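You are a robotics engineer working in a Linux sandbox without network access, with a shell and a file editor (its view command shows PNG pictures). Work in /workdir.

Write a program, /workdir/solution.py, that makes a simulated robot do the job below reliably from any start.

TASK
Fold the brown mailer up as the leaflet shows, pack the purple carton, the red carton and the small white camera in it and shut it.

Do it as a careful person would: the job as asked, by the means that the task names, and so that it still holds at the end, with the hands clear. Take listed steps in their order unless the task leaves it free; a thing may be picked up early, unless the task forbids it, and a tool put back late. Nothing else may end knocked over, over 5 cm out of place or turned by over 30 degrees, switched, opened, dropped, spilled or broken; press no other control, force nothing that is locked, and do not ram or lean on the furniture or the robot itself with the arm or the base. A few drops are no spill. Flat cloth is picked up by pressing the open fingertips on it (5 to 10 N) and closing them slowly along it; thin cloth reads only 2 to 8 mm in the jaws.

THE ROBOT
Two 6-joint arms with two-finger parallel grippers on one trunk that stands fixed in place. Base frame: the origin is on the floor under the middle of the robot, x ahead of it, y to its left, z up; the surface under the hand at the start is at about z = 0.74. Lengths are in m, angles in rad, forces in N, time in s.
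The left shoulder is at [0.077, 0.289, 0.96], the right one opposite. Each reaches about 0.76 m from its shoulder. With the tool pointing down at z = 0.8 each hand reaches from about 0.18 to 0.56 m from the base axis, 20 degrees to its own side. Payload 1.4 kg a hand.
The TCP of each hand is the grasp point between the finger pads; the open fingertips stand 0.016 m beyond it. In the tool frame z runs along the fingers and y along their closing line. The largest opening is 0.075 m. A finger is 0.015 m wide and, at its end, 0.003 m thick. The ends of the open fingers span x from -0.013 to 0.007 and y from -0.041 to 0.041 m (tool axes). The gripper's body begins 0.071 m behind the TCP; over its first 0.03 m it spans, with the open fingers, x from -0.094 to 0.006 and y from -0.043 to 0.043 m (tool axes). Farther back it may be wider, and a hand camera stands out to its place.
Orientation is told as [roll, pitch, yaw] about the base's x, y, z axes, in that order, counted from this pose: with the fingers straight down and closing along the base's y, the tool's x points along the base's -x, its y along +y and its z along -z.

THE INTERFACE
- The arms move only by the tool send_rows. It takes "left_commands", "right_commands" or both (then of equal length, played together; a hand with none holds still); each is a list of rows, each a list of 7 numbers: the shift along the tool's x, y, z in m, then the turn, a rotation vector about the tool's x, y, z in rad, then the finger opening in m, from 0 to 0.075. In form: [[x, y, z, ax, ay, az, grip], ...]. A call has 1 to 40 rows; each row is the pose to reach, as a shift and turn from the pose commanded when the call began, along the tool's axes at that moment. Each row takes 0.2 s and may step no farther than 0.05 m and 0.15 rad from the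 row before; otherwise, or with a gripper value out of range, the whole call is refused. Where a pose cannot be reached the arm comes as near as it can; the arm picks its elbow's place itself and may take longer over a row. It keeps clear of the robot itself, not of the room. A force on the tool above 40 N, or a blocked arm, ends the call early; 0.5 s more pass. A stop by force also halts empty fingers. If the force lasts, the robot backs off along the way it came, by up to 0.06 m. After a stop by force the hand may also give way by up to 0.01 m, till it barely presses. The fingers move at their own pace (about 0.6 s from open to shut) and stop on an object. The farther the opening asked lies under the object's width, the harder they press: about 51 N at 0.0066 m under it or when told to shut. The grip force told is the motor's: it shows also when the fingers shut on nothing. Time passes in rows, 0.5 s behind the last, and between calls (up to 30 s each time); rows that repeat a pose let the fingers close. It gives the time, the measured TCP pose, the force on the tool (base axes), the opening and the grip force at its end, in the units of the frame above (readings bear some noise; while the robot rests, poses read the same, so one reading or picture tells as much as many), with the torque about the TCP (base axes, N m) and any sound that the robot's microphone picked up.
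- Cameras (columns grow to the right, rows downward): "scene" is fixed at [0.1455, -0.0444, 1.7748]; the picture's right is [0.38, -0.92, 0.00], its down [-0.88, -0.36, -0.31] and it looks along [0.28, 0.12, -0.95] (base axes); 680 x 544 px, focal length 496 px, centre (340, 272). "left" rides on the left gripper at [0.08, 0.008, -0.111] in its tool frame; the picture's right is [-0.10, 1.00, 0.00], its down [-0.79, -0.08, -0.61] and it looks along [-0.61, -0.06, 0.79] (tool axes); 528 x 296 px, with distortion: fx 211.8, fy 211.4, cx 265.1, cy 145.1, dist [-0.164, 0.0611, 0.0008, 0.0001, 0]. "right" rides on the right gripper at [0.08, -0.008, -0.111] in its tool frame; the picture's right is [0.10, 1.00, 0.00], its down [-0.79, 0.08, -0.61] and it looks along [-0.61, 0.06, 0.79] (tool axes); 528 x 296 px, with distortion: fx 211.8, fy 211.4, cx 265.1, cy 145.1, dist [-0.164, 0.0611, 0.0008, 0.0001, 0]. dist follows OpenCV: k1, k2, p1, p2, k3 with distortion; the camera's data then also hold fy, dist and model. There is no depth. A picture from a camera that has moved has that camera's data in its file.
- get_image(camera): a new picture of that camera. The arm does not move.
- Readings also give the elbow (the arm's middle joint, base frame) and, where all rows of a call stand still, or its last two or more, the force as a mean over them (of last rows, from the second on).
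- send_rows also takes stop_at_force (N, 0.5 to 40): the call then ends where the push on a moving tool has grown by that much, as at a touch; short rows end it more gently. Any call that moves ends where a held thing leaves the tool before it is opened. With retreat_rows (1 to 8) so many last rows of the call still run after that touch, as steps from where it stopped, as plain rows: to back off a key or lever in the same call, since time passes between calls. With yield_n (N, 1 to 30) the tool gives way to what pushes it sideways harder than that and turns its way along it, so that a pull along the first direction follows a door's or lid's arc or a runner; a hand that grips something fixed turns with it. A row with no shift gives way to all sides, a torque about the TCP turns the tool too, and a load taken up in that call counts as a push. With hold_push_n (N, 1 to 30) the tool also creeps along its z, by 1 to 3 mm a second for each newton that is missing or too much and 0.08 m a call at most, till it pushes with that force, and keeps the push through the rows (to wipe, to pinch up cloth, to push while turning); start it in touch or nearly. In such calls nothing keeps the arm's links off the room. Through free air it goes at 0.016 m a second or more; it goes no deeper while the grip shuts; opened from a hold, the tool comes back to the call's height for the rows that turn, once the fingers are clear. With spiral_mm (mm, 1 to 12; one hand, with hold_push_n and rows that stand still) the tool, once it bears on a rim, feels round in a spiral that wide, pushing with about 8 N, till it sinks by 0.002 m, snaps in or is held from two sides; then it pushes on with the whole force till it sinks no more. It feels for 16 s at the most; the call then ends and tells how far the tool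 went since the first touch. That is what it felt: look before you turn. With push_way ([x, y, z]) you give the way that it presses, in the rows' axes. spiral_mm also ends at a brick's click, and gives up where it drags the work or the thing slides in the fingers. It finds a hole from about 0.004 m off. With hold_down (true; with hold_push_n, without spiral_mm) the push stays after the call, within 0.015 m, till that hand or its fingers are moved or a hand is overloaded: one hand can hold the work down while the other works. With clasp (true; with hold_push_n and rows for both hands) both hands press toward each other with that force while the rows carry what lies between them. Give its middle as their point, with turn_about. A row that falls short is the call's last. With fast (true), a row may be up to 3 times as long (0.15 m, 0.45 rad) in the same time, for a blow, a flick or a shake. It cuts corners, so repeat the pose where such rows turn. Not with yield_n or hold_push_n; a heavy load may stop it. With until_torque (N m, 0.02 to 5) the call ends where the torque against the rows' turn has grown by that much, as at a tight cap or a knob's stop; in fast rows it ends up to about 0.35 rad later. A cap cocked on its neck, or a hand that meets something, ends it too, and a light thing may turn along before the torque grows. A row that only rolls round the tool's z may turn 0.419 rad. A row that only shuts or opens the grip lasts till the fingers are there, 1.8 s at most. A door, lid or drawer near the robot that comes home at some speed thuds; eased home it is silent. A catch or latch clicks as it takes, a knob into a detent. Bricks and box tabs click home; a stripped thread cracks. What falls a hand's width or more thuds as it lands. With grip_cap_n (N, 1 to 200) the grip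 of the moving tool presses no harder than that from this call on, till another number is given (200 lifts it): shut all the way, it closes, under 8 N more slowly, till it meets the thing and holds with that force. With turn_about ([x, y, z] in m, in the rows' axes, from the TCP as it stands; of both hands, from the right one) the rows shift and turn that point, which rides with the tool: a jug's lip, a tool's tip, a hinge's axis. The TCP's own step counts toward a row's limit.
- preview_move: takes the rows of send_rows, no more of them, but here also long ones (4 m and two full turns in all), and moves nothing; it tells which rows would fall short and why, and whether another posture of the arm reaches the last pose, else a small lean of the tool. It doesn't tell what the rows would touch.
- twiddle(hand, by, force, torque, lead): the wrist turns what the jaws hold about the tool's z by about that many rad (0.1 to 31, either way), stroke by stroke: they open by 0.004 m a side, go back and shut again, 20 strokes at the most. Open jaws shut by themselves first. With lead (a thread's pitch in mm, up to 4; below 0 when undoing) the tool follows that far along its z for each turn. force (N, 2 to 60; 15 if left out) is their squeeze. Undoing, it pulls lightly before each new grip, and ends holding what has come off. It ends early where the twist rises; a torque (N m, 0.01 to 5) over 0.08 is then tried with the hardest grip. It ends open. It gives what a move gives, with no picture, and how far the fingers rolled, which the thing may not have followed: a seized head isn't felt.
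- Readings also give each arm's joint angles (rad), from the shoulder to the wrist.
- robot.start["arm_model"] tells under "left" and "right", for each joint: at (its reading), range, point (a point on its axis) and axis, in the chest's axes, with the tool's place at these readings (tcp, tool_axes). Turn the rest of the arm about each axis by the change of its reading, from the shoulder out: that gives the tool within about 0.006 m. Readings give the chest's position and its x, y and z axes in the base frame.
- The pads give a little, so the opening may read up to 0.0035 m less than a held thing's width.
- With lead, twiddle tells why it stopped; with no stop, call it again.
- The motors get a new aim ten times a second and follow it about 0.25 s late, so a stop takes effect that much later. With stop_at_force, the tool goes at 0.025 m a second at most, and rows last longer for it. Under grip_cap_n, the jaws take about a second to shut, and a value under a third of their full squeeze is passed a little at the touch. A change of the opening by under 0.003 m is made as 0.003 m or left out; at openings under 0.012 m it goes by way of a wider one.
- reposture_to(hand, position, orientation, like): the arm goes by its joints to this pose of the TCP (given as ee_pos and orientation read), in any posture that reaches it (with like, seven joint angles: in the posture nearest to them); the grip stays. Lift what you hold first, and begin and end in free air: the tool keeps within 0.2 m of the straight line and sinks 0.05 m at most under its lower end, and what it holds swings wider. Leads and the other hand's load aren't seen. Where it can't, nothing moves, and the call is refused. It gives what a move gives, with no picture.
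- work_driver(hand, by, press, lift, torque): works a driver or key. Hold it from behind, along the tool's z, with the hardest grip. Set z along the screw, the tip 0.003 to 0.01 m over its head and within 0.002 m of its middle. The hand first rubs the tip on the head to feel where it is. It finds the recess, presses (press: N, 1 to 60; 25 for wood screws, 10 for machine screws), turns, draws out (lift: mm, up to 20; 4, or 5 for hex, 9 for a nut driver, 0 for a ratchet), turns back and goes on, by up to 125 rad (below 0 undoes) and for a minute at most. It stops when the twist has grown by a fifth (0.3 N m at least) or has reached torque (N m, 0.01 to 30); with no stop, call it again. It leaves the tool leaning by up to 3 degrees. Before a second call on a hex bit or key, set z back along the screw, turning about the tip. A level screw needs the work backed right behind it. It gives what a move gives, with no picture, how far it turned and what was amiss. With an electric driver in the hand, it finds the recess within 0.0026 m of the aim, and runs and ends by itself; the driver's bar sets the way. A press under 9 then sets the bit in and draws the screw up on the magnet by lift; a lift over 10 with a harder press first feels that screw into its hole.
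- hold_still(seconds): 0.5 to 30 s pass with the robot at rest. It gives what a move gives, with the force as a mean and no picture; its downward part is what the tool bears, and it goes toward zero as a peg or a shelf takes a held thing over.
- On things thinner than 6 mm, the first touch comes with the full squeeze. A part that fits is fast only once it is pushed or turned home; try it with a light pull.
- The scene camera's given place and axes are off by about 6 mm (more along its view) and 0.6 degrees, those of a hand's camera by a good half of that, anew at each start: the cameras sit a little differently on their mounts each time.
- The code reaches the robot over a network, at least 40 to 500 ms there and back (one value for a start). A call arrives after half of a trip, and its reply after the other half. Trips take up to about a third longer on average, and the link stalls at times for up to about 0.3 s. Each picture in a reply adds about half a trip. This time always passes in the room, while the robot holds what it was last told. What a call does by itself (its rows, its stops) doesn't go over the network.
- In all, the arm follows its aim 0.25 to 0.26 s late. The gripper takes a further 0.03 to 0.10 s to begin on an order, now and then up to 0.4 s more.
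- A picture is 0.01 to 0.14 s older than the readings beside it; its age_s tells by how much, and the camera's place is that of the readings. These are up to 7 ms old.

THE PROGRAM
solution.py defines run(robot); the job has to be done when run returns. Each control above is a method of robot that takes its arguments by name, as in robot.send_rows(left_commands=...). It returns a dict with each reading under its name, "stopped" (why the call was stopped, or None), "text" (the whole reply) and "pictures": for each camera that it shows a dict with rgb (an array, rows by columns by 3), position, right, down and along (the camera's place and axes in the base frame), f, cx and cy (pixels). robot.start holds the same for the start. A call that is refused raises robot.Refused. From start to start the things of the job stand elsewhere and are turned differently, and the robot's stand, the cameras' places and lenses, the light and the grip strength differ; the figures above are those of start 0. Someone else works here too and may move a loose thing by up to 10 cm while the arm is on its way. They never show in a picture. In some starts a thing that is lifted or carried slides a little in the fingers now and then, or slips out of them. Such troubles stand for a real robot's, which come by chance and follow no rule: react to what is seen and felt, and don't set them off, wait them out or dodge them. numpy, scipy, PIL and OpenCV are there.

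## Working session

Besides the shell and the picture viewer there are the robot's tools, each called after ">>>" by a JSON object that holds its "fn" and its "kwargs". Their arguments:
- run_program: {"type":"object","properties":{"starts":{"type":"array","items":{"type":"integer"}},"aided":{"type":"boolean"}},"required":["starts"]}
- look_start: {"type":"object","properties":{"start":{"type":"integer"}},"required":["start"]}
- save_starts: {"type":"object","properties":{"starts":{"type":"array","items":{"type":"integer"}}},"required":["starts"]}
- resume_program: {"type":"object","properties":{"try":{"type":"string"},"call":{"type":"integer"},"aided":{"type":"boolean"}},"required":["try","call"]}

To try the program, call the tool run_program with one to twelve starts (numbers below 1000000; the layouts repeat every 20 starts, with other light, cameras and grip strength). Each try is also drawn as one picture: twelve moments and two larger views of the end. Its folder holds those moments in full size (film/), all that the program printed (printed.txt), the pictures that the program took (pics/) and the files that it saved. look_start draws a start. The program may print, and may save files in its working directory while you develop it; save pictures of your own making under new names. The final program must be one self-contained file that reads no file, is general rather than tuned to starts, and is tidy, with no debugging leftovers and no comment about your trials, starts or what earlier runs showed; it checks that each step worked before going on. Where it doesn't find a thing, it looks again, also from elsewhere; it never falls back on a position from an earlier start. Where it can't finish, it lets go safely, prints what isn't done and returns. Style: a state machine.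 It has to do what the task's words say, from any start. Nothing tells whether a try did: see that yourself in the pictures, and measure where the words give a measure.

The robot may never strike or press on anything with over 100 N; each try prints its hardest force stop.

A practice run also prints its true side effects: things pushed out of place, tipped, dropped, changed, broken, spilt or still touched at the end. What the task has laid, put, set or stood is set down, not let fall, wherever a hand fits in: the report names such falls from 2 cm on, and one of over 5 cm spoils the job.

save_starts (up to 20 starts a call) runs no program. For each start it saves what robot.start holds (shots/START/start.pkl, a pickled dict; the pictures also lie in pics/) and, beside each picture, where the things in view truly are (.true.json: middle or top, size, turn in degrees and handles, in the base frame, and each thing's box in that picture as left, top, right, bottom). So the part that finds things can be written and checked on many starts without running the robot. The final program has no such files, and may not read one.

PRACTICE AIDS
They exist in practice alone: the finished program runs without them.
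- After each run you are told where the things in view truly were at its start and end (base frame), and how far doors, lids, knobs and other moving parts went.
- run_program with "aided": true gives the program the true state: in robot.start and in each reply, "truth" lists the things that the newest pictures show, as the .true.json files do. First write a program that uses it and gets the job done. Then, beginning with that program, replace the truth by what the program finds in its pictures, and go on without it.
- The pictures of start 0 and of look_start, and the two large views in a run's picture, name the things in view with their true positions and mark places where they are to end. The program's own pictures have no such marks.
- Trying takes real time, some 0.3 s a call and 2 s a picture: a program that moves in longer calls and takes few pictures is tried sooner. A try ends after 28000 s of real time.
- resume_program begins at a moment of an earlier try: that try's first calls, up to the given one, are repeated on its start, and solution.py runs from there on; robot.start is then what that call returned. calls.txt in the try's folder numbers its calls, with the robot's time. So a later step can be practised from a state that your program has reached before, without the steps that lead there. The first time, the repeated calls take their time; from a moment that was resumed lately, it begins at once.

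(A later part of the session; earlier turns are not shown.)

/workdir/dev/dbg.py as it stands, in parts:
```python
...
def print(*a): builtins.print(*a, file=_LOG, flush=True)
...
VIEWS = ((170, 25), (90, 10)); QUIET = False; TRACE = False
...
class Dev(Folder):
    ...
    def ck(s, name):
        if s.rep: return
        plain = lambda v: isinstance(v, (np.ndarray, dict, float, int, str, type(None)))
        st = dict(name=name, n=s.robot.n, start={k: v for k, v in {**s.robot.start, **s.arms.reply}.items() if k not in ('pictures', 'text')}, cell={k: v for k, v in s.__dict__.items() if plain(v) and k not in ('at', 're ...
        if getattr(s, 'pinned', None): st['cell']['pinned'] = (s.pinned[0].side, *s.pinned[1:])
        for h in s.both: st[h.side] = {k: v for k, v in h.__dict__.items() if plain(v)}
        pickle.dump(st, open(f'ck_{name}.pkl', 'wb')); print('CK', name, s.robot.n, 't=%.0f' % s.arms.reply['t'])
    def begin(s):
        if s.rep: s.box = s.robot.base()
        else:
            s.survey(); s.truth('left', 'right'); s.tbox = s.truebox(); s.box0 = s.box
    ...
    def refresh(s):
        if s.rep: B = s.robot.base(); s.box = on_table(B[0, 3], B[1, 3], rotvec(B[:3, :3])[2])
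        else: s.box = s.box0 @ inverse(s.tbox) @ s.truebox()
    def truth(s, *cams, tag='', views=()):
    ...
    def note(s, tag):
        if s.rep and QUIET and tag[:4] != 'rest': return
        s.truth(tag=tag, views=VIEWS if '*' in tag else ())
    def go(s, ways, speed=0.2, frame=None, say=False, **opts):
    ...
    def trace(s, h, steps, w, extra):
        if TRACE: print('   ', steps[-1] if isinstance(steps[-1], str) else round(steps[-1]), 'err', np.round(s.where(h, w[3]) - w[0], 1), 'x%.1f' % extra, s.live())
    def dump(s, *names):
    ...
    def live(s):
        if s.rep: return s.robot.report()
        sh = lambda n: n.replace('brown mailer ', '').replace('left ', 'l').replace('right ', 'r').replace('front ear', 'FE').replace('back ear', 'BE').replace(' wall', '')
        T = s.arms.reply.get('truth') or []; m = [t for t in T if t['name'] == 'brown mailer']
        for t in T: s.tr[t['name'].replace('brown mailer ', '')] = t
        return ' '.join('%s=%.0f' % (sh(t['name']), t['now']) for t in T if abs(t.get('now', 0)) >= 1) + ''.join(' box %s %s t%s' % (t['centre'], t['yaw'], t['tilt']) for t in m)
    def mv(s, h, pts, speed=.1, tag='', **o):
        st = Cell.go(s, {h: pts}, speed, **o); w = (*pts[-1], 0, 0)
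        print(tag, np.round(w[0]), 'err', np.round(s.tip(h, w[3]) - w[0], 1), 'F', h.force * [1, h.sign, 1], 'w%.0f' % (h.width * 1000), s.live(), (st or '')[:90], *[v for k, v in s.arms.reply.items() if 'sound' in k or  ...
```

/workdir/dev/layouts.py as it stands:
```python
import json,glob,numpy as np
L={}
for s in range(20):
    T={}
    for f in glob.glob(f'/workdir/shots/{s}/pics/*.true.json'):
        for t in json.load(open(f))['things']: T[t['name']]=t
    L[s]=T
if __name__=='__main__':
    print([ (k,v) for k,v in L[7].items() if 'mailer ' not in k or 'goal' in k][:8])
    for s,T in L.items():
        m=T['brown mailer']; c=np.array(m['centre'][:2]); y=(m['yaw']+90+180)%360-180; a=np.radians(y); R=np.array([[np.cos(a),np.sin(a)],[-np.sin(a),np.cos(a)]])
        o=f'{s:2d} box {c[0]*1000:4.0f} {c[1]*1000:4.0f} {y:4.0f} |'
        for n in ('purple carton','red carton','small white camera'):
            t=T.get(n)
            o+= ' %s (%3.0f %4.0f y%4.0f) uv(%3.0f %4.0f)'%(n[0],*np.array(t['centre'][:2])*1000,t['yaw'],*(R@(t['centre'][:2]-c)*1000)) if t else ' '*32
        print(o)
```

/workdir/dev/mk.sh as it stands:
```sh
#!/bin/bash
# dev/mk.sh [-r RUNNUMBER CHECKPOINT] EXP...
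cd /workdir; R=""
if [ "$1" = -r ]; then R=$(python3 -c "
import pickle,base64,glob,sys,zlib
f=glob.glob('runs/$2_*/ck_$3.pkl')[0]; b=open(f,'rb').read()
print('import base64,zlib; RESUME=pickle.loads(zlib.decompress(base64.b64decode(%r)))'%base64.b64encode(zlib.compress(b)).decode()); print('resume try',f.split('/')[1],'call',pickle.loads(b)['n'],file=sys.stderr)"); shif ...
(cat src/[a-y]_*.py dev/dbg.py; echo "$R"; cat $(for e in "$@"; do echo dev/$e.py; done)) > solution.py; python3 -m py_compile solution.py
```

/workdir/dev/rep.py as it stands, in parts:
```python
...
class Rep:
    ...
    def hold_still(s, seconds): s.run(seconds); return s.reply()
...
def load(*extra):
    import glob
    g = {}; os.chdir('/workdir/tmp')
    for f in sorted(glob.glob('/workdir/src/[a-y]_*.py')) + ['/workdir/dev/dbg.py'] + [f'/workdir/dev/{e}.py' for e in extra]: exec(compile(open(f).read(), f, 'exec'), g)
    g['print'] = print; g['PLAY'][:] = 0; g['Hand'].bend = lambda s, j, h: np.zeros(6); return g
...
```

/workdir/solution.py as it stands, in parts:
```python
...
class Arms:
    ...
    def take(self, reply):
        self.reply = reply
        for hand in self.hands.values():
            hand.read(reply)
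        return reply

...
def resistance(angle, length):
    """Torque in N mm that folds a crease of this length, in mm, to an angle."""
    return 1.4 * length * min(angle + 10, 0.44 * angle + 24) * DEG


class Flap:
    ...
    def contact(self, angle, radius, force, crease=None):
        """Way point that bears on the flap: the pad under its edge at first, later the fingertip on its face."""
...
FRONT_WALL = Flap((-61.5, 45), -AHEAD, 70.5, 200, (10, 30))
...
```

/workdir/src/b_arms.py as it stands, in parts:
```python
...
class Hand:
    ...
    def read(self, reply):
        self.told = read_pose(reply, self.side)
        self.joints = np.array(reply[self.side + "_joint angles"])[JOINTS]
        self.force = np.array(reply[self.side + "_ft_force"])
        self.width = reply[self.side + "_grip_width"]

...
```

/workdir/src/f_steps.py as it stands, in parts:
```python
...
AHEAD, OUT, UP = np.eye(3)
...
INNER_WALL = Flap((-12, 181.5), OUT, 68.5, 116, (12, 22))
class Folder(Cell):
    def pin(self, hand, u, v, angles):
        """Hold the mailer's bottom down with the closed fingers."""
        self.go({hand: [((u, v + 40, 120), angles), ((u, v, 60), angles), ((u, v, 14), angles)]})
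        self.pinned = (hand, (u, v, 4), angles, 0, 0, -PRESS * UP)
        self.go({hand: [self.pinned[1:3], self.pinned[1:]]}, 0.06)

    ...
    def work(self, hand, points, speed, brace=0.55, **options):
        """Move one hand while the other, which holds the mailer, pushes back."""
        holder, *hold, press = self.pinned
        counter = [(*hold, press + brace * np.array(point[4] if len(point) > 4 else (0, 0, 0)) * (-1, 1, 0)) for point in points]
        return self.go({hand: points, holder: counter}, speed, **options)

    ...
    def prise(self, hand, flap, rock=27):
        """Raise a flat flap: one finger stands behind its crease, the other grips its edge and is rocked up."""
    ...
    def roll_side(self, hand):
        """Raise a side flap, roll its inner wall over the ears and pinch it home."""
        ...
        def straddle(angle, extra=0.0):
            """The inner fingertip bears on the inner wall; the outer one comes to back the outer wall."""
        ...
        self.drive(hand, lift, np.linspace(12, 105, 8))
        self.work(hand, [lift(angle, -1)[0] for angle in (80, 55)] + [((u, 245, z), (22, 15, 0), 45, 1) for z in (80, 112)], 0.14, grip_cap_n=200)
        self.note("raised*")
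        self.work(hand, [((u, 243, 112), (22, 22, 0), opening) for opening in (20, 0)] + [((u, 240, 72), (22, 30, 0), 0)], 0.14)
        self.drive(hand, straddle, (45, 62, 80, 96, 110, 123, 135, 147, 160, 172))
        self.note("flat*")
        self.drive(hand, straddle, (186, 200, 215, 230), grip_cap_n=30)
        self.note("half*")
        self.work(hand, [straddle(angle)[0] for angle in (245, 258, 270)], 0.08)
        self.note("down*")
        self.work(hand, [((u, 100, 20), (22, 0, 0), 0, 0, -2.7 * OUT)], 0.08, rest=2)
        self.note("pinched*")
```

```bash
cd /workdir; ls start0/pics runs/029_start11 runs/029_start11/pics runs/028_start11/pics tmp | head -120; cut -c1-220 runs/028_start11/out.txt; cut -c1-220 runs/029_start11/out.txt
```

```text
runs/028_start11/pics:
117_right.json
117_right.png
118_left.json
118_left.png
119_right.json
119_right.png
129_scene.json
129_scene.png
130_left.json
130_left.png
131_right.json
131_right.png
139_scene.json
139_scene.png
140_left.json
140_left.png
141_right.json
141_right.png
144_scene.json
144_scene.png
145_left.json
145_left.png
146_right.json
146_right.png
148_scene.json
148_scene.png
149_left.json
149_left.png
150_right.json
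150_right.png
152_scene.json
152_scene.png
153_left.json
153_left.png
154_right.json
154_right.png
156_scene.json
156_scene.png
157_left.json
157_left.png
158_right.json
158_right.png
160_scene.json
160_scene.png
161_left.json
161_left.png
162_right.json
162_right.png

runs/029_start11:
calls.txt
ck_up.pkl
film
film.png
out.txt
pics
printed.txt
solution.py

runs/029_start11/pics:
156_right.json
156_right.png
158_left.json
158_left.png
159_right.json
159_right.png
165_left.json
165_left.png
173_scene.json
173_scene.png
174_left.json
174_left.png
175_right.json
175_right.png

start0/pics:
000_left.json
000_left.png
000_right.json
000_right.png
000_scene.json
000_scene.png

tmp:
E.npy
a.png
an1.py
b.png
cal.py
cal2.pkl
cal3.py
cal4.py
calib.pkl
fr.py
loc.py
m0.png
m12.png
m18.png
m6.png
out.txt
t.py
tips.py
    25 err [-3.9  5.  -3.5] x0.8 linner=12 lwall top=2 front=79 louter=2 lFE=84 box [0.376, -0.001, 0.741] -95.0 t0
    52 err [-2.6  4.7 -2.4] x1.6 linner=26 front=79 lwall top=12 louter=11 lFE=84 box [0.376, -0.001, 0.741] -95.0 t0
    78 err [-2.  -4.8 -0.4] x0.9 linner=31 front=79 lwall top=14 lFE=84 louter=38 box [0.376, -0.001, 0.741] -95.0 t0
    105 err [-2.9 -4.9 -3.7] x0.0 linner=25 lwall top=10 front=79 lFE=84 louter=68 box [0.376, -0.001, 0.741] -95.0 t0
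raised*    box [0.376, -0.001, 0.741] -95.0 0 linner wall=13 lwall top=1 louter wall=30
    62 err [-4.  -2.1 -1.9] x-0.2 linner=14 lwall top=2 front=79 louter=42 lFE=84 box [0.376, -0.001, 0.741] -95.0 t0
    96 err [-3.2 -1.4 -3.4] x-0.4 linner=19 lwall top=6 front=79 louter=70 lFE=84 box [0.376, -0.001, 0.741] -95.0 t0
    123 err [-3.3  1.7 -7.6] x-0.8 linner=23 lwall top=8 front=78 lFE=90 louter=90 box [0.376, -0.001, 0.741] -95.0 t0
    147 err [-4.   1.4 -7.1] x-1.6 lwall top=24 linner=34 louter=93 lFE=107 front=78 box [0.376, -0.001, 0.741] -95.0 t0
    172 err [-3.3  2.9 -7.5] x-2.0 lwall top=55 linner=35 louter=94 lFE=108 front=78 box [0.376, -0.001, 0.741] -95.0 t0
flat*    box [0.376, -0.001, 0.741] -95.0 0 
    200 err [-2.   0.1 -6.1] x-0.9 linner=70 lwall top=49 louter=92 lFE=100 front=78 box [0.376, -0.001, 0.741] -95.0 t0
    230 err [-0.5 -1.3 -0.2] x-0.9 linner=95 louter=91 lFE=94 lwall top=49 front=78 box [0.376, -0.001, 0.741] -95.0 t0
half*    box [0.376, -0.001, 0.741] -95.0 0 linner wall=97 lwall top=47
down*    box [0.376, -0.001, 0.741] -95.0 0 linner wall=113 louter wall=90 lFE=90
pinched*    box [0.376, -0.001, 0.741] -95.0 0 linner wall=117 lwall top=49
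CK pinched 129 t=122
hard    box [0.376, -0.001, 0.741] -95.0 0 linner wall=125 lwall top=54
free    box [0.376, -0.001, 0.741] -95.0 0 linner wall=69 lwall top=28 lFE=84 louter wall=50
hold [-12 100  22] err [ 0.8 -4.2  5.2] F [-0.6  3.1  4.2] w11 linner=124 louter=90 lFE=90 lwall top=53 front=80 box [0.376, -0.001, 0.741] -95.0 t0 
out [-93.  45.  50.] err [-4.5  3.9 -6.7] F [-1.5  1.3 -0.3] w36 linner=123 louter=90 lFE=90 lwall top=57 front=82 box [0.376, -0.001, 0.741] -95.0 t0 
up [-60.  45.  59.] err [-2.4  8.  -7.7] F [-3.  -1.9  2. ] w25 linner=122 louter=90 lFE=90 lwall top=57 front=82 box [0.383, -0.004, 0.742] -93.0 t0 
CK up 136 t=132
w10 [-12 100  22] err [  8.7 -12.    6.7] F [0.  0.7 0.8] w10 linner=121 louter=90 lFE=90 lwall top=57 front=82 box [0.389, -0.01, 0.742] -91.0 t1 
w14 [-12 100  22] err [  8.7 -13.4   6.9] F [-0.9  0.1 -0.7] w14 linner=120 louter=90 lFE=90 lwall top=54 front=82 box [0.39, -0.01, 0.742] -91.0 t0 
w22 [-12 100  22] err [ 10.2 -17.1   7.5] F [-1.1  1.6  0.3] w20 linner=119 louter=90 lFE=90 lwall top=49 front=82 box [0.392, -0.012, 0.742] -90.0 t0 
w9 [-12 100  22] err [ 12.1 -16.8   8. ] F [-0.3  1.8 -0.2] w9 linner=122 louter=90 lFE=90 lwall top=57 front=82 box [0.392, -0.017, 0.744] -92.0 t1 
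down [-12 100  12] err [ 11.4 -17.8   6.8] F [-0.9  0.7 16.8] w10 louter=90 linner=120 lFE=90 lwall top=60 front=82 lBE=1 box [0.392, -0.018, 0.744] -92.0 t1 
hard [-12 100  12] err [ 11.7 -17.1   6.5] F [-2.3  1.3 18. ] w9 louter=90 linner=119 lFE=90 lwall top=61 front=82 lBE=2 box [0.392, -0.018, 0.745] -92.0 t2 
hard    box [0.392, -0.018, 0.745] -92.0 2 
free [-12 100 110] err [-2.1  1.3 -7.1] F [ 0.3 -1.  -1.8] w29 lFE=89 louter=89 linner=112 lwall top=47 front=82 router=2 lBE=1 rwall top=3 rinner=3 box [0.387, 0.019, 0.794] -90.0 t15 
```

View /workdir/start0/pics/000_scene.png

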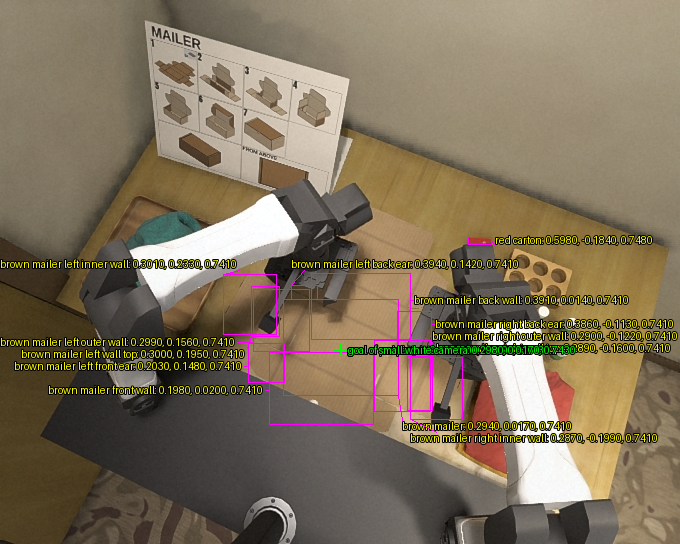

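```bash
cd /workdir; python3 - <<'EOF'
import re
p='src/f_steps.py'; s=open(p).read()
s=s.replace('''        self.work(hand, [straddle(angle)[0] for angle in (245, 258, 270)], 0.08)
        self.note("down*")
        self.work(hand, [((u, 100, 20), (22, 0, 0), 0, 0, -2.7 * OUT)], 0.08, rest=2)
        self.note("pinched*")
''','''        for angle in (243, 252, 260, 266, 270):
            self.work(hand, [straddle(angle)[0]], 0.08)
            self.trace(hand, [angle], straddle(angle)[0], 0)
        self.note("down*")
''')
open(p,'w').write(s)
p='dev/dbg.py'; s=open(p).read()
s=s.replace("""'x%.1f' % extra, s.live())""","""'x%.1f w%.1f' % (extra, h.width * 1000), s.live())""")
open(p,'w').write(s)
EOF
cat > dev/e20.py <<'EOF'
SETUP=dict(box=(.369,.002,-2)); TRACE=True; VIEWS=()
def run(robot):
    c=Dev(robot); h,o=c.both; A=(22,0,0)
    c.begin(); c.go({h:[((-12,220,110),(12,0,0),60)],o:[((0,150,150),(0,20,0),0)]}); c.pin(o,0,15,(0,35,0))
    c.truth('left','right'); c.refresh(); print(c.prise(h,INNER_WALL)); c.note('set'); c.refresh()
    c.roll_side(h); c.ck('down')
    for w in (9,6):
        c.mv(h,[((-12,100,18),A,w,0,(0,-2.7,0))],tag='w%d'%w,rest=2,grip_cap_n=15)
    c.mv(h,[((-12,100,22),A,40,0,(0,0,0))],tag='open',rest=2)
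    c.mv(h,[((-12,100,22),A,75),((-12,100,110),A,75)],tag='free'); c.note('free')
EOF
python3 dev/rep.py e20 0.002 | cut -c1-200; dev/mk.sh e20
```

```text
== 0.002
     box 369 2 z-0 yaw -2 |  | 
    rocked 64.3 err [-1.1  2.   2.4] x0.0 w64.3     box 369 2 z-0 yaw -2 | linner=30[-0..30] | Ltip-/ltop:11 Ltip-/linner:20 Ltip+/table:15 Ltip+/linner:15
True
set     box 369 2 z-0 yaw -2 | linner=10[10..30] | Ltip+/linner:15 Ltip-/linner:19
    25 err [-1.8  1.3 -0.4] x0.1 w50.5     box 369 2 z-0 yaw -2 | louter=7[0..7] ltop=2 | Ltip+/table:1 Ltip+/linner:1 !Lfin+~tray=8
    52 err [-1.1  1.5  0.2] x0.3 w40.5     box 369 2 z-0 yaw -2 | louter=15[7..15] ltop=15[2..15] linner=20[10..20] | Ltip+/linner:2
    78 err [-0.7 -3.9  0.7] x-0.3 w30.3     box 369 2 z-0 yaw -2 | louter=39[15..39] ltop=20[15..20] linner=24[20..24] | Ltip+/linner:1
    105 err [-0.8 -0.2 -0.3] x-0.3 w22.1     box 369 2 z-0 yaw -2 | louter=61[39..61] | Ltip+/linner:1
raised*     box 369 2 z-0 yaw -2 | louter=31[31..61] ltop=10[10..21] linner=15[15..24] | Ltip+/linner:2
    62 err [ 0.5 -2.3  1.2] x-0.4 w-0.0     box 369 2 z-0 yaw -2 | louter=38[31..38] | Ltip-/linner:1
    96 err [ 0.2  0.2 -0.4] x-0.4 w29.9     box 369 2 z-0 yaw -2 | louter=64[38..64] ltop=16[10..16] linner=19 | Ltip-/linner:1
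    123 err [-0.5  0.7 -1.1] x-0.4 w54.9     box 369 2 z-0 yaw -2 | louter=78[64..78] ltop=27[16..27] linner=25[19..25] | Ltip-/linner:1
    147 err [-0.7  0.3 -0.9] x-0.5 w71.9     box 369 2 z-0 yaw -2 | louter=81 ltop=39[27..39] linner=32[25..32] | Ltip-/linner:2
    172 err [-0.8  2.7 -3.3] x-0.9 w70.0     box 369 2 z-0 yaw -2 | ltop=53[39..53] linner=42[32..42] | Ltip-/linner:2
flat*     box 369 2 z-0 yaw -2 |  | 
    200 err [ 0.2  2.1 -1.7] x-0.3 w61.0     box 369 2 z-0 yaw -2 | louter=88[81..88] ltop=65[53..65] linner=50[42..50] | Ltip+/louter:3 Ltip-/linner:2
    230 err [1.8 0.4 5.3] x0.5 w42.6     box 369 2 z-0 yaw -2 | louter=92[84..92] ltop=72[65..72] linner=66[50..66] | Ltip-/linner:3 Ltip+/louter:6
half*     box 369 2 z-0 yaw -2 |  | 
    243 err [2.6 1.  7.5] x0.0 w32.4     box 369 2 z-0 yaw -2 | louter=91 ltop=75 linner=76[66..76] | Ltip+/louter:6 Ltip-/linner:3
    252 err [3.1 1.3 8.7] x0.0 w25.4     box 369 2 z-0 yaw -2 | louter=89 ltop=78 linner=82[76..82] | Ltip+/louter:7 Ltip-/linner:3
    260 err [3.4 0.4 9.2] x0.0 w19.1     box 369 2 z-0 yaw -2 | linner=88[82..88] | Ltip+/louter:6 Ltip-/linner:3 Lfin+/louter:1
    266 err [ 3.6 -0.9  9.3] x0.0 w14.4     box 369 2 z-0 yaw -2 | linner=93[88..93] | Ltip+/louter:3 Lfin+/louter:2 Ltip-/linner:4
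    270 err [ 4.  -1.8  7.5] x0.0 w10.7     box 369 2 z-0 yaw -2 | ltop=90[81..93] linner=89[89..95] | Ltip+/louter:5 Lfin+/louter:2 Ltip-/linner:4 Lfin-/linner:1 LATCHED {'left'}
down*     box 369 2 z-0 yaw -2 |  |  LATCHED {'left'}
w9 [-12 100  18] err [ 4.1 -0.6  7.2] F [-5.1131  8.3409  7.0797] w10     box 369 2 z-0 yaw -2 |  | Ltip+/louter:6 Lfin-/linner:1 LATCHED {'left'} 
w6 [-12 100  18] err [ 4.2 -0.2  7.1] F [-4.9886  8.1946  6.9952] w9     box 369 2 z-0 yaw -2 |  | Ltip+/louter:1 Lfin+/louter:4 Ltip-/linner:1 Lfin-/linner:5 LATCHED {'left'} 
open [-12 100  22] err [ 0.4 -4.1  1.2] F [ 0.7535 -1.195  -3.8303] w40     box 369 2 z-0 yaw -2 |  | Ltip+/louter:5 Lfin+/louter:1 Lfin-/linner:1 LATCHED {'left'} 
free [-12 100 110] err [-1.6 -2.6 -0.4] F [-0.1765 -0.4458 -4.2284] w75     box 369 2 z-0 yaw -2 |  |  LATCHED {'left'} 
free     box 369 2 z-0 yaw -2 |  |  LATCHED {'left'}
```

>>> {"fn": "run_program", "kwargs": {"starts": [11], "aided": true}}

```text
start 11: the program ran to its end; ended at 69 s after 73 calls; force stops 0; side effects: mailer is still touched; picture: runs/030_start11/film.png
truly, at the start (base frame, m): brown mailer middle [0.369, 0.002, 0.741], turned -92.0 degrees; purple carton middle [0.495, -0.225, 0.748], turned -86.0 degrees; brown mailer inside top [0.373, 0.002, 0.743], turned -92.0 degrees; red carton middle [0.634, -0.232, 0.748], turned -119.0 degrees; small white camera middle [0.483, 0.225, 0.754], turned -85.0 degrees; brown mailer right wall top middle [0.363, -0.176, 0.741], turned to 0.0 degrees (shut 90.0, open 0.0); brown mailer right inner wall middle [0.362, -0.214, 0.741], turned to 0.0 degrees (shut 90.0, open 0.0); brown mailer left front ear middle [0.277, 0.133, 0.741], turned to -0.0 degrees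 (shut 90.0, open 0.0); brown mailer right outer wall middle [0.364, -0.137, 0.741], turned to 0.0 degrees (shut 90.0, open 0.0); brown mailer left outer wall middle [0.373, 0.141, 0.741], turned to 0.0 degrees (shut 90.0, open 0.0); brown mailer left wall top middle [0.375, 0.18, 0.741], turned to 0.0 degrees (shut 90.0, open 0.0); brown mailer left inner wall middle [0.376, 0.218, 0.741], turned to 0.0 degrees (shut 90.0, open 0.0); brown mailer right front ear middle [0.269, -0.122, 0.741], turned to -0.0 degrees (shut 90.0, open 0.0); brown mailer right back ear middle [0.46, -0.129, 0.741], turned to 0.0 degrees (shut 90.0, open 0.0); brown mailer front wall middle [0.272, 0.005, 0.741], turned to 0.0 degrees (shut 90.0, open 0.0); travel bottle middle [0.495, -0.32, 0.782], turned -115.0 degrees
truly, at the end (base frame, m): brown mailer middle [0.369, 0.002, 0.741], turned -92.0 degrees; purple carton middle [0.495, -0.225, 0.748], turned -86.0 degrees; brown mailer inside top [0.373, 0.002, 0.743], turned -92.0 degrees; red carton middle [0.634, -0.232, 0.748], turned -119.0 degrees; small white camera middle [0.483, 0.225, 0.754], turned -85.0 degrees; brown mailer back wall middle [0.466, -0.001, 0.741], turned to 0.0 degrees (shut 90.0, open 0.0); brown mailer front wall middle [0.272, 0.005, 0.742], turned to 0.0 degrees (shut 90.0, open 0.0); brown mailer right outer wall middle [0.364, -0.137, 0.741], turned to 0.0 degrees (shut 90.0, open 0.0); brown mailer left outer wall middle [0.373, 0.141, 0.742], turned to 0.0 degrees (shut 90.0, open 0.0); brown mailer right back ear middle [0.46, -0.129, 0.742], turned to 0.0 degrees (shut 90.0, open 0.0); brown mailer right front ear middle [0.269, -0.122, 0.742], turned to 0.0 degrees (shut 90.0, open 0.0);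 brown mailer left front ear middle [0.277, 0.133, 0.742], turned to 0.0 degrees (shut 90.0, open 0.0); brown mailer left wall top middle [0.375, 0.18, 0.742], turned to -0.2 degrees (shut 90.0, open 0.0); brown mailer right wall top middle [0.363, -0.176, 0.741], turned to 0.0 degrees (shut 90.0, open 0.0); brown mailer left back ear middle [0.469, 0.127, 0.742], turned to 0.0 degrees (shut 90.0, open 0.0); brown mailer left inner wall middle [0.376, 0.218, 0.742], turned to 0.2 degrees (shut 90.0, open 0.0)
truly, parts that move: brown mailer right wall top turns from 90 (shut) to 0 (open) degrees: 0 at the start, 0 to 0 on the way, 0 at the end; brown mailer right inner wall turns from 90 (shut) to 0 (open) degrees: 0 at the start, 0 to 0 on the way, 0 at the end; brown mailer left front ear turns from 90 (shut) to 0 (open) degrees: -0 at the start, -0 to -0 on the way, 0 at the end; brown mailer right outer wall turns from 90 (shut) to 0 (open) degrees: 0 at the start, 0 to 0 on the way, 0 at the end; brown mailer left outer wall turns from 90 (shut) to 0 (open) degrees: 0 at the start, 0 to 0.1 on the way, 0 at the end; brown mailer left wall top turns from 90 (shut) to 0 (open) degrees: 0 at the start, -0.2 to 0 on the way, -0.2 at the end; brown mailer left inner wall turns from 90 (shut) to 0 (open) degrees: 0 at the start, 0 to 0.3 on the way, 0.2 at the end; brown mailer right front ear turns from 90 (shut) to 0 (open) degrees: -0 at the start, -0 to -0 on the way, 0 at the end
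```

```bash
cd /workdir; cut -c1-190 $(ls -d runs/* | tail -1)/out.txt
```

```text
    rocked 56.4 err [-1.6 -1.1  0.8] x0.0 w56.4  box [0.369, 0.002, 0.741] -92.0 t0
False
set    box [0.369, 0.002, 0.741] -92.0 0 
    25 err [-2.7 -2.5  0.7] x-0.3 w50.7  box [0.369, 0.002, 0.741] -92.0 t0
    52 err [ 0.1 -3.1  1. ] x-0.7 w40.8  box [0.369, 0.002, 0.741] -92.0 t0
    78 err [-0.2 -2.8  1.5] x-1.2 w30.9  box [0.369, 0.002, 0.741] -92.0 t0
    105 err [-0.  -2.3 -0.7] x-1.5 w21.0  box [0.369, 0.002, 0.741] -92.0 t0
raised*    box [0.369, 0.002, 0.741] -92.0 0 
    62 err [-0.2 -4.6  3.4] x-0.9 w0.0  box [0.369, 0.002, 0.741] -92.0 t0
    96 err [-0.9 -2.5  1.6] x-1.2 w30.3  box [0.369, 0.002, 0.741] -92.0 t0
    123 err [-1.5 -0.2 -1.5] x-1.4 w54.9  box [0.369, 0.002, 0.741] -92.0 t0
    147 err [-4.   2.3 -5.2] x-1.8 w72.0  box [0.369, 0.002, 0.741] -92.0 t0
    172 err [-2.9  1.4 -3.8] x-2.0 w72.0  box [0.369, 0.002, 0.741] -92.0 t0
flat*    box [0.369, 0.002, 0.741] -92.0 0 
    200 err [-10.6   8.2 -11.2] x-1.5 w60.9  box [0.369, 0.002, 0.741] -92.0 t0
    230 err [-1.6 -8.9  0.9] x-1.1 w42.3  box [0.369, 0.002, 0.741] -92.0 t0
half*    box [0.369, 0.002, 0.741] -92.0 0 
    243 err [-2.1 -9.4  0.1] x0.0 w32.4  box [0.369, 0.002, 0.741] -92.0 t0
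    252 err [ -0.4 -12.4   1.2] x0.0 w24.0  box [0.369, 0.002, 0.741] -92.0 t0
    260 err [  1.7 -17.2   3.2] x0.0 w18.9  box [0.369, 0.002, 0.741] -92.0 t0
    266 err [  3.9 -18.6   4. ] x0.0 w12.9  box [0.369, 0.002, 0.741] -92.0 t0
    270 err [  4.5 -20.4   4.5] x0.0 w9.9  box [0.369, 0.002, 0.741] -92.0 t0
down*    box [0.369, 0.002, 0.741] -92.0 0 
CK down 66 t=62
w9 [-12 100  18] err [  5.  -20.5   4.8] F [0.  0.6 0.1] w10  box [0.369, 0.002, 0.741] -92.0 t0 
w6 [-12 100  18] err [  6.7 -20.6   5.2] F [-1.2 -0.1  0.7] w5  box [0.369, 0.002, 0.741] -92.0 t0 
open [-12 100  22] err [ 1.2 -4.6  1.4] F [ 0.2 -0.4 -1.3] w40  box [0.369, 0.002, 0.741] -92.0 t0 
free [-12 100 110] err [-1.1 -2.4  0.5] F [ 0.5 -0.1 -1.3] w75  box [0.369, 0.002, 0.741] -92.0 t0 
free    box [0.369, 0.002, 0.741] -92.0 0 
```

```bash
cd /workdir; cat dev/e15.py dev/e17.py; cut -c1-200 runs/024_start11/out.txt; cut -c1-200 runs/025_start11/out.txt; cat dev/e16.py; cat runs/006_start7/out.txt | cut -c1-160 | tail -30
```

```text
SETUP=dict(box=(.369,.002,0),angles={'front':7}); TRACE=True
def run(robot):
    c=Dev(robot); h,o=c.both
    if not c.at: c.begin(); c.go({c.left:[((0,170,150),(0,20,-60),60)],c.right:[((0,150,150),(0,20,0),60)]})
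    else:
        for x in c.both: x.read(robot.start); x.grip=x.width; c.arms.anchor(x)
        c.truth('left','right',tag='start'); c.refresh()
    c.pin(o,0,15,(0,35,0)); F=FRONT_WALL; out=F.spot(0,79)
    c.go({h:[F.touch(out+UP*z,9,60) for z in (40,12)]}); c.go({h:[F.touch(out+UP*2,9,60)]},.04); c.ck('set')
    c.turn_over(h,F); c.note('rest'); c.refresh(); c.ck('front')
SETUP=dict(box=(.376,-.001,-5),angles={'front':79}); TRACE=True; VIEWS=()
def run(robot):
    c=Dev(robot); h,o=c.both
    if not c.at: c.begin(); c.go({h:[((-90,45,110),(28,30,-90),22)],o:[((0,150,150),(0,20,0),0)]}); c.pin(o,0,15,(0,35,0))
    else: c.go({o:[c.pinned[1:]]})
    c.go({h:[((-80,120,130),(15,15,-50),30),((-70,145,120),(6,0,0),36)]}); c.truth('left','right')
    c.fold_front_ear(h); c.note('rest'); c.refresh(); c.ck('ear')
    c.go({h:[((-12,190,100),(12,0,0),75,-1)]}); c.truth('left')
    if not c.prise(h,INNER_WALL): return
    c.note('set'); c.refresh(); c.ck('set'); c.roll_side(h); c.ck('pinched')
    c.work(h,[((-12,100,27),(22,0,0),24),((-12,100,110),(22,0,0),30)],.1); c.note('free')
start    box [0.374, 0.0, 0.742] -94.0 0 front wall=7
CK set 35 t=58
    23 err [-2.6  3.2 -0.1] x0.2 front=14 box [0.374, 0.0, 0.741] -94.0 t0
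    45 err [-6.7  3.7 -2.8] x1.2 front=32 box [0.375, 0.0, 0.741] -94.0 t0
    67 err [12.2 -0.8  7.1] x-0.3 front=77 box [0.375, 0.0, 0.741] -94.0 t0
    89 err [ 5.  -0.4  2. ] x-1.1 front=95 box [0.375, 0.0, 0.741] -94.0 t0
    111 err [3.6 0.6 0.1] x-1.6 front=116 box [0.375, 0.0, 0.741] -94.0 t0
    133 err [-0.  -0.1 -0.2] x-1.6 front=136 lFE=-2 rFE=-2 box [0.375, 0.0, 0.741] -94.0 t0
    155 err [-10.8   0.3   9.7] x0.4 front=139 lFE=-9 rFE=-9 box [0.375, 0.0, 0.741] -94.0 t0
   ** stopped in row 2 (left hand): the force on the tool passed its limit at 51 N (the readings are from after the stop); the commanded pose is now the measured one {'stopped in row 2 (left hand)': '
    174 err [-14.1  -2.4  32. ] x2.7 front=141 lFE=-10 rFE=-10 box [0.376, 0.0, 0.741] -95.0 t0
over*    box [0.376, -0.001, 0.741] -95.0 0 lFE=-11 rFE=-11
rest    box [0.376, -0.001, 0.741] -95.0 0 front wall=79 lFE=-0 rFE=-0
CK front 50 t=69
stand near [-140.8   46.1    4.3] far [-66.1  46.3   3.5] w74.7 [-1.  0. 23.]  box [0.369, 0.002, 0.742] -92.0 t0 
near  near [-142.8   45.8    2.5] far [-68.1  45.9   3.9] w74.7 [ 6. -1. 19.]  box [0.369, 0.002, 0.742] -92.0 t0 
grip  near [-138.4   45.8    2.5] far [-68.5  46.    3.6] w69.9 [-5.  0. 22.]  box [0.367, 0.002, 0.742] -92.0 t0 
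slow  near [-137.7   46.4    5.8] far [-68.2  46.5   3.5] w69.6 [-4. -0. 22.] front=3 box [0.367, 0.002, 0.742] -92.0 t0 
10    near [-134.6   46.8   18.3] far [-66.8  46.8   4.2] w69.3 [-4. -0. 19.] front=14 box [0.367, 0.002, 0.742] -92.0 t0 
24    near [-126.    47.2   34.1] far [-65.4  46.3   5.1] w67.2 [-1. -2. 19.] front=28 box [0.367, 0.002, 0.741] -92.0 t0 
off   near [-136.7   45.4   47.4] far [-61.7  45.6  47. ] w75.0 [ 1. -2. -1.] front=7 box [0.367, 0.002, 0.742] -92.0 t0 
set    box [0.367, 0.002, 0.742] -92.0 0 
CK set 37 t=35
SETUP=dict(box=(.369,.002,0)); TRACE=True
def prise(c,h,P,cap,u0,aside=10,v=45):
    def R(lead,w,press=0,z=0): return ((u0,v,2.6+z),(lead,aside,-90),w,1,(0,0,-press))
    def go(pts,sp,tag,**o):
        st=Cell.go(c,{h:pts},sp,**o); print(tag,'near',c.tip(h,-1),'far',c.tip(h,1),'w%.1f'%(h.width*1000),h.force.round(0),c.live(),(st or '')[:80])
    Cell.go(c,{h:[R(0,75,0,40),R(0,75,0,12)]},.2)
    go([R(0,75),R(0,75,P)],.06,'stand')
    go([R(3.5,75,P)],.02,'near ')
    go([R(3.5,60,P)],.06,'grip ',rest=1,grip_cap_n=cap)
    go([R(2.5,60,P),R(1.5,60,P),R(0,60,P)],.06,'slow ')
    go([R(-10,60,P)],.2,'10   ')
    go([R(-24,60,P)],.2,'24   ')
    w=h.width*1000+3
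    go([R(-24,w,0,2),R(-24,w,0,6),R(-20,75,0,12),R(0,75,0,45)],.2,'off  ',grip_cap_n=200)
def run(robot):
    c=Dev(robot); h,o=c.both
    if not c.at: c.begin(); c.go({c.left:[((0,170,150),(0,20,-60),60)],c.right:[((0,150,150),(0,20,0),60)]})
    c.go({h:[((-110,105,90),(4,12,-90),75,-1)]}); c.truth('left','right')
    for P,cap,u0 in ((16,12,-62),(20,16,-62),(16,8,-62)):
        prise(c,h,P,cap,u0); c.note('set'); c.refresh()
        if c.tr.get('front wall',c.tr.get('front'))['now']>3.5: break
    c.ck('set')
     pos [  93.2966 -155.6622   14.2012]
   ANG [0.314, -0.008, 0.742] -105.0 0 {'right back ear': 13.2}
24 r cmd [ 0.3823 -0.1279  0.792 ] err [ -7.7 -22.3  -9. ] rot [-4.4  1.4  0. ] F [-1.6, -3.5, -0.5] w 0.0602
     pos [  92.886  -151.9527   26.2849]
   ANG [0.314, -0.008, 0.742] -105.0 0 {'right back ear': 6.0}
   ANG [0.314, -0.008, 0.742] -105.0 0 {'right back ear': 6.0}
30 r cmd [ 0.3716 -0.1707  0.774 ] err [ -8.3 -16.7  -8.7] rot [-3.6  1.2 -0.6] F [0.0, -4.6, -0.8] w 0.0
   ANG [0.314, -0.008, 0.742] -105.0 0 {'right back ear': 13.8}
   ANG [0.314, -0.008, 0.742] -105.0 0 {'right back ear': 8.3}
36 r cmd [ 0.3731 -0.1645  0.7823] err [-10.  -18.3  -8.6] rot [-4.   1.8 -0.6] F [-1.3, -5.8, -1.0] w 0.0
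   ANG [0.314, -0.008, 0.742] -105.0 0 {'right back ear': 25.4}
   ANG [0.314, -0.008, 0.742] -105.0 0 {'right back ear': 9.6}
44 r cmd [ 0.3751 -0.1565  0.7887] err [-10.2 -22.6  -7.9] rot [-4.7  1.8 -0.8] F [-2.0, -4.9, 0.7] w 0.0
   ANG [0.314, -0.008, 0.742] -105.0 0 {'right back ear': 34.4}
   ANG [0.314, -0.008, 0.742] -105.0 0 {'right back ear': 14.3}
53 r cmd [ 0.3775 -0.1471  0.7926] err [ -8.  -17.2  -3.9] rot [-3.6  1.5 -0.7] F [-0.9, -2.9, 0.8] w 0.0
   ANG [0.315, -0.008, 0.742] -105.0 0 {'right back ear': 57.7}
   ANG [0.315, -0.008, 0.742] -105.0 0 {'right back ear': 29.6}
62 r cmd [ 0.38   -0.1371  0.794 ] err [-4.7 -4.4 -2.7] rot [-0.8  0.7 -0.1] F [-2.9, -1.9, -0.3] w 0.0
   ANG [0.315, -0.008, 0.742] -105.0 0 {'right back ear': 82.4}
   ANG [0.315, -0.008, 0.742] -105.0 0 {'right back ear': 40.8}
73 r cmd [ 0.3825 -0.127   0.7926] err [-6.7 -4.9  0.9] rot [-1.   0.7 -0.1] F [-1.9, -2.4, 1.0] w 0.0
   ANG [0.315, -0.008, 0.742] -105.0 0 {'right back ear': 97.3}
   ANG [0.315, -0.008, 0.742] -105.0 0 {'right back ear': 48.9}
85 r cmd [ 0.3848 -0.1177  0.7887] err [-6.1 -5.   2.8] rot [-0.7  0.7 -0.1] F [-2.4, -2.5, -0.3] w 0.0
   ANG [0.315, -0.009, 0.742] -105.0 0 {'right back ear': 112.7}
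   ANG [0.315, -0.009, 0.742] -105.0 0 {'right back ear': 58.3}
98 r cmd [ 0.3874 -0.1073  0.7797] err [-4.1 -3.1  4.1] rot [-0.2  0.3 -0. ] F [-1.4, -2.8, 1.3] w 0.0
   ANG [0.315, -0.009, 0.742] -105.0 0 {'right back ear': 136.8}
   ANG [0.316, -0.009, 0.742] -105.0 0 {'right back ear': 71.6}
```

```bash
cd /workdir
cat > dev/e21.py <<'EOF'
SETUP=dict(box=(.376,-.001,-5),angles={'front':79}); TRACE=True; VIEWS=()
def run(robot):
    c=Dev(robot); h,o=c.both; F=FRONT_WALL
    if not c.at: c.begin(); c.go({h:[((-90,45,110),(28,30,-90),22)],o:[((0,150,150),(0,20,0),0)]}); c.pin(o,0,15,(0,35,0))
    else: c.go({o:[c.pinned[1:]]})
    c.truth('left','right'); c.work(h,[F.contact(62,56,0)],.1)
    for hold in (0,0,20):
        c.work(h,[F.contact(a,56,resistance(a,200)/60) for a in (80,100,120,136)],.1); c.work(h,[F.contact(139,56,11)],.08); print('over',c.live(),h.force)
        if hold: c.arms.take(c.robot.hold_still(seconds=hold)); print('held',c.live())
        c.work(h,[F.contact(a,56,0) for a in (120,100,80,62)],.14); print('rest',c.live())
    c.arms.take(c.robot.hold_still(seconds=20)); print('later',c.live())
EOF
dev/mk.sh -r 024 front e21; sed -i 's/^def run(robot):/RESUME["n"]=72\ndef run(robot):/' solution.py; tail -12 solution.py | cut -c1-100 | head -3
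```

```text
SETUP=dict(box=(.376,-.001,-5),angles={'front':79}); TRACE=True; VIEWS=()
RESUME["n"]=72
def run(robot):resume try 024_start11 call 50
```

>>> {"fn": "resume_program", "kwargs": {"try": "024_start11", "call": 72, "aided": true}}

```text
start 11: the program ran to its end; ended at 127 s after 15 calls; force stops 0; side effects: mailer is still touched; picture: runs/031_start11/film.png
truly, at the start (base frame, m): brown mailer middle [0.369, 0.002, 0.741], turned -92.0 degrees; purple carton middle [0.495, -0.225, 0.748], turned -86.0 degrees; brown mailer inside top [0.373, 0.002, 0.743], turned -92.0 degrees; red carton middle [0.634, -0.232, 0.748], turned -119.0 degrees; small white camera middle [0.483, 0.225, 0.754], turned -85.0 degrees; brown mailer right wall top middle [0.363, -0.176, 0.741], turned to 0.0 degrees (shut 90.0, open 0.0); brown mailer right inner wall middle [0.362, -0.214, 0.741], turned to 0.0 degrees (shut 90.0, open 0.0); brown mailer left front ear middle [0.277, 0.133, 0.741], turned to -0.0 degrees (shut 90.0, open 0.0); brown mailer right outer wall middle [0.364, -0.137, 0.741], turned to 0.0 degrees (shut 90.0, open 0.0); brown mailer left outer wall middle [0.373, 0.141, 0.741], turned to 0.0 degrees (shut 90.0, open 0.0); brown mailer left wall top middle [0.375, 0.18, 0.741], turned to 0.0 degrees (shut 90.0, open 0.0); brown mailer left inner wall middle [0.376, 0.218, 0.741], turned to 0.0 degrees (shut 90.0, open 0.0); brown mailer right front ear middle [0.269, -0.122, 0.741], turned to -0.0 degrees (shut 90.0, open 0.0); brown mailer right back ear middle [0.46, -0.129, 0.741], turned to 0.0 degrees (shut 90.0, open 0.0); brown mailer front wall middle [0.272, 0.005, 0.741], turned to 0.0 degrees (shut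 90.0, open 0.0); travel bottle middle [0.495, -0.32, 0.782], turned -115.0 degrees
truly, at the end (base frame, m): brown mailer middle [0.377, -0.001, 0.741], turned -95.0 degrees; purple carton middle [0.495, -0.225, 0.748], turned -86.0 degrees; brown mailer inside top [0.381, -0.002, 0.743], turned -95.0 degrees; red carton middle [0.634, -0.232, 0.748], turned -119.0 degrees; small white camera middle [0.487, 0.223, 0.754], turned -88.0 degrees; brown mailer front wall middle [0.311, 0.005, 0.776], turned to 82.1 degrees (shut 90.0, open 0.0); brown mailer left front ear middle [0.323, 0.132, 0.775], turned to -1.0 degrees (shut 90.0, open 0.0); brown mailer back wall middle [0.474, -0.01, 0.742], turned to 0.0 degrees (shut 90.0, open 0.0); brown mailer right outer wall middle [0.365, -0.14, 0.741], turned to 0.0 degrees (shut 90.0, open 0.0); brown mailer right front ear middle [0.299, -0.122, 0.775], turned to -1.0 degrees (shut 90.0, open 0.0); brown mailer left outer wall middle [0.39, 0.137, 0.741], turned to -0.0 degrees (shut 90.0, open 0.0); brown mailer right back ear middle [0.461, -0.137, 0.742], turned to 0.0 degrees (shut 90.0, open 0.0); brown mailer right wall top middle [0.361, -0.179, 0.742], turned to 0.0 degrees (shut 90.0, open 0.0); brown mailer left wall top middle [0.394, 0.176, 0.742], turned to 0.0 degrees (shut 90.0, open 0.0); brown mailer left back ear middle [0.484, 0.117, 0.742], turned to 0.1 degrees (shut 90.0, open 0.0); brown mailer right inner wall middle [0.358, -0.217, 0.742], turned to 0.0 degrees (shut 90.0, open 0.0)
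truly, parts that move: brown mailer right wall top turns from 90 (shut) to 0 (open) degrees: 0 at the start, 0 to 0 on the way, 0 at the end; brown mailer right inner wall turns from 90 (shut) to 0 (open) degrees: 0 at the start, 0 to 0 on the way, 0 at the end; brown mailer left front ear turns from 90 (shut) to 0 (open) degrees: -0 at the start, -10.2 to -0 on the way, -1 at the end; brown mailer right outer wall turns from 90 (shut) to 0 (open) degrees: 0 at the start, 0 to 0 on the way, 0 at the end; brown mailer left outer wall turns from 90 (shut) to 0 (open) degrees: 0 at the start, 0 to 0.1 on the way, -0 at the end; brown mailer left wall top turns from 90 (shut) to 0 (open) degrees: 0 at the start, 0 to 0 on the way, 0 at the end; brown mailer left inner wall turns from 90 (shut) to 0 (open) degrees: 0 at the start, 0 to 0 on the way, 0 at the end; brown mailer right front ear turns from 90 (shut) to 0 (open) degrees: -0 at the start, -10.2 to -0 on the way, -1 at the end
```

```bash
cd /workdir; cut -c1-190 $(ls -d runs/* | tail -1)/out.txt
```

```text
over front=140 lFE=-10 rFE=-10 box [0.377, -0.001, 0.741] -95.0 t0 [-15.4   5.5  21.2]
rest front=81 lFE=-1 rFE=-1 box [0.377, -0.001, 0.741] -95.0 t0
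over front=140 lFE=-10 rFE=-10 box [0.377, -0.001, 0.741] -95.0 t0 [-12.3   2.9  16.5]
rest front=82 lFE=-1 rFE=-1 box [0.377, -0.001, 0.741] -95.0 t0
over front=140 lFE=-10 rFE=-10 box [0.377, -0.001, 0.741] -95.0 t0 [-13.4   2.2  16.1]
held front=140 lFE=-10 rFE=-10 box [0.377, -0.001, 0.741] -95.0 t0
rest front=82 lFE=-1 rFE=-1 box [0.377, -0.001, 0.741] -95.0 t0
later front=82 lFE=-1 rFE=-1 box [0.377, -0.001, 0.741] -95.0 t0
```

```bash
cd /workdir
python3 dev/layouts.py | cut -c1-200
```

```text
[('brown mailer', {'name': 'brown mailer', 'centre': [0.314, -0.009, 0.741], 'size': [0.206, 0.123, 0.003], 'yaw': -104.0, 'tilt': 0, 'foot_top_z': [0.74, 0.743], 'box': [112, 3, 263, 110]}), ('purple
 0 box  294   17   -2 | p (467 -181 y-108) uv(180 -192) r (598 -184 y -71) uv(311 -190) s (474  261 y -71) uv(171  250)
 1 box  402  128    4 | p (520  -95 y -90) uv(102 -231) r (621  -86 y -74) uv(204 -229) s (539  371 y-100) uv(154  233)
 2 box  278   34   -6 | p (461 -183 y -97) uv(205 -197) r (568 -168 y-104) uv(310 -171) s (470  239 y -75) uv(170  224)
 3 box  386  123   -2 | p (508  -96 y -94) uv(130 -215) r (643  -93 y -97) uv(264 -207) s (534  343 y -89) uv(140  225)
 4 box  253   78   -4 | p (454 -128 y -73) uv(215 -191) r (616 -132 y -89) uv(377 -184) s (466  305 y -89) uv(197  241)
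 5 box  325  -16    7 | p (483 -228 y-103) uv(131 -230) r (621 -241 y -83) uv(266 -259) s (533  232 y -87) uv(237  221)
 6 box  330  -51    2 | p (459 -269 y -81) uv(121 -222) r (619 -279 y -95) uv(281 -238) s (496  179 y -86) uv(174  224)
 7 box  314   -9  -14 | p (520 -245 y -90) uv(257 -179) r (638 -212 y -94) uv(363 -119) s (527  215 y -93) uv(152  269)
 8 box  334   50    0 | p (536 -157 y -86) uv(202 -207) r (661 -133 y-118) uv(327 -183) s (477  287 y -95) uv(143  237)
 9 box  437  -40    6 | p (578 -237 y -86) uv(120 -211) r (672 -231 y -88) uv(214 -215) s (602  203 y -58) uv(189  224)
10 box  421   22   -1 | p (520 -195 y -90) uv(103 -215) r (671 -187 y -92) uv(254 -205) s (561  281 y -73) uv(135  261)
11 box  369    2   -2 | p (495 -225 y -86) uv(134 -222) r (634 -232 y-119) uv(273 -225) s (483  225 y -85) uv(106  227)
12 box  276   34  -11 | p (470 -195 y -90) uv(234 -188) r (577 -168 y-112) uv(334 -141) s (454  241 y -90) uv(135  237)
13 box  321    4   -3 | p (470 -195 y -90) uv(159 -191) r (610 -164 y -67) uv(297 -153) s (448  221 y -95) uv(115  223)
14 box  259   11    2 | p (479 -221 y-106) uv(212 -240) r (624 -238 y-109) uv(356 -262) s (429  212 y -75) uv(177  195)
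15 box  322   50    7 | p (524 -128 y -77) uv(179 -201) r (654 -136 y -81) uv(307 -225) s (489  300 y -80) uv(196  228)
16 box  357   79   -1 | p (481 -140 y -76) uv(128 -217) r (599 -141 y -76) uv(246 -216) s (500  323 y -99) uv(139  246)
17 box  340   60   -9 | p (474 -170 y -87) uv(168 -206) r (587 -169 y -86) uv(280 -188) s (489  290 y-110) uv(111  250)
18 box  331   48  -13 | p (534 -193 y -85) uv(252 -189) r (655 -176 y -56) uv(366 -145) s (554  250 y-124) uv(172  247)
19 box  269   58   17 | p (475 -112 y -65) uv(147 -223) r (609 -111 y -96) uv(276 -261) s (472  323 y -99) uv(272  194)
```

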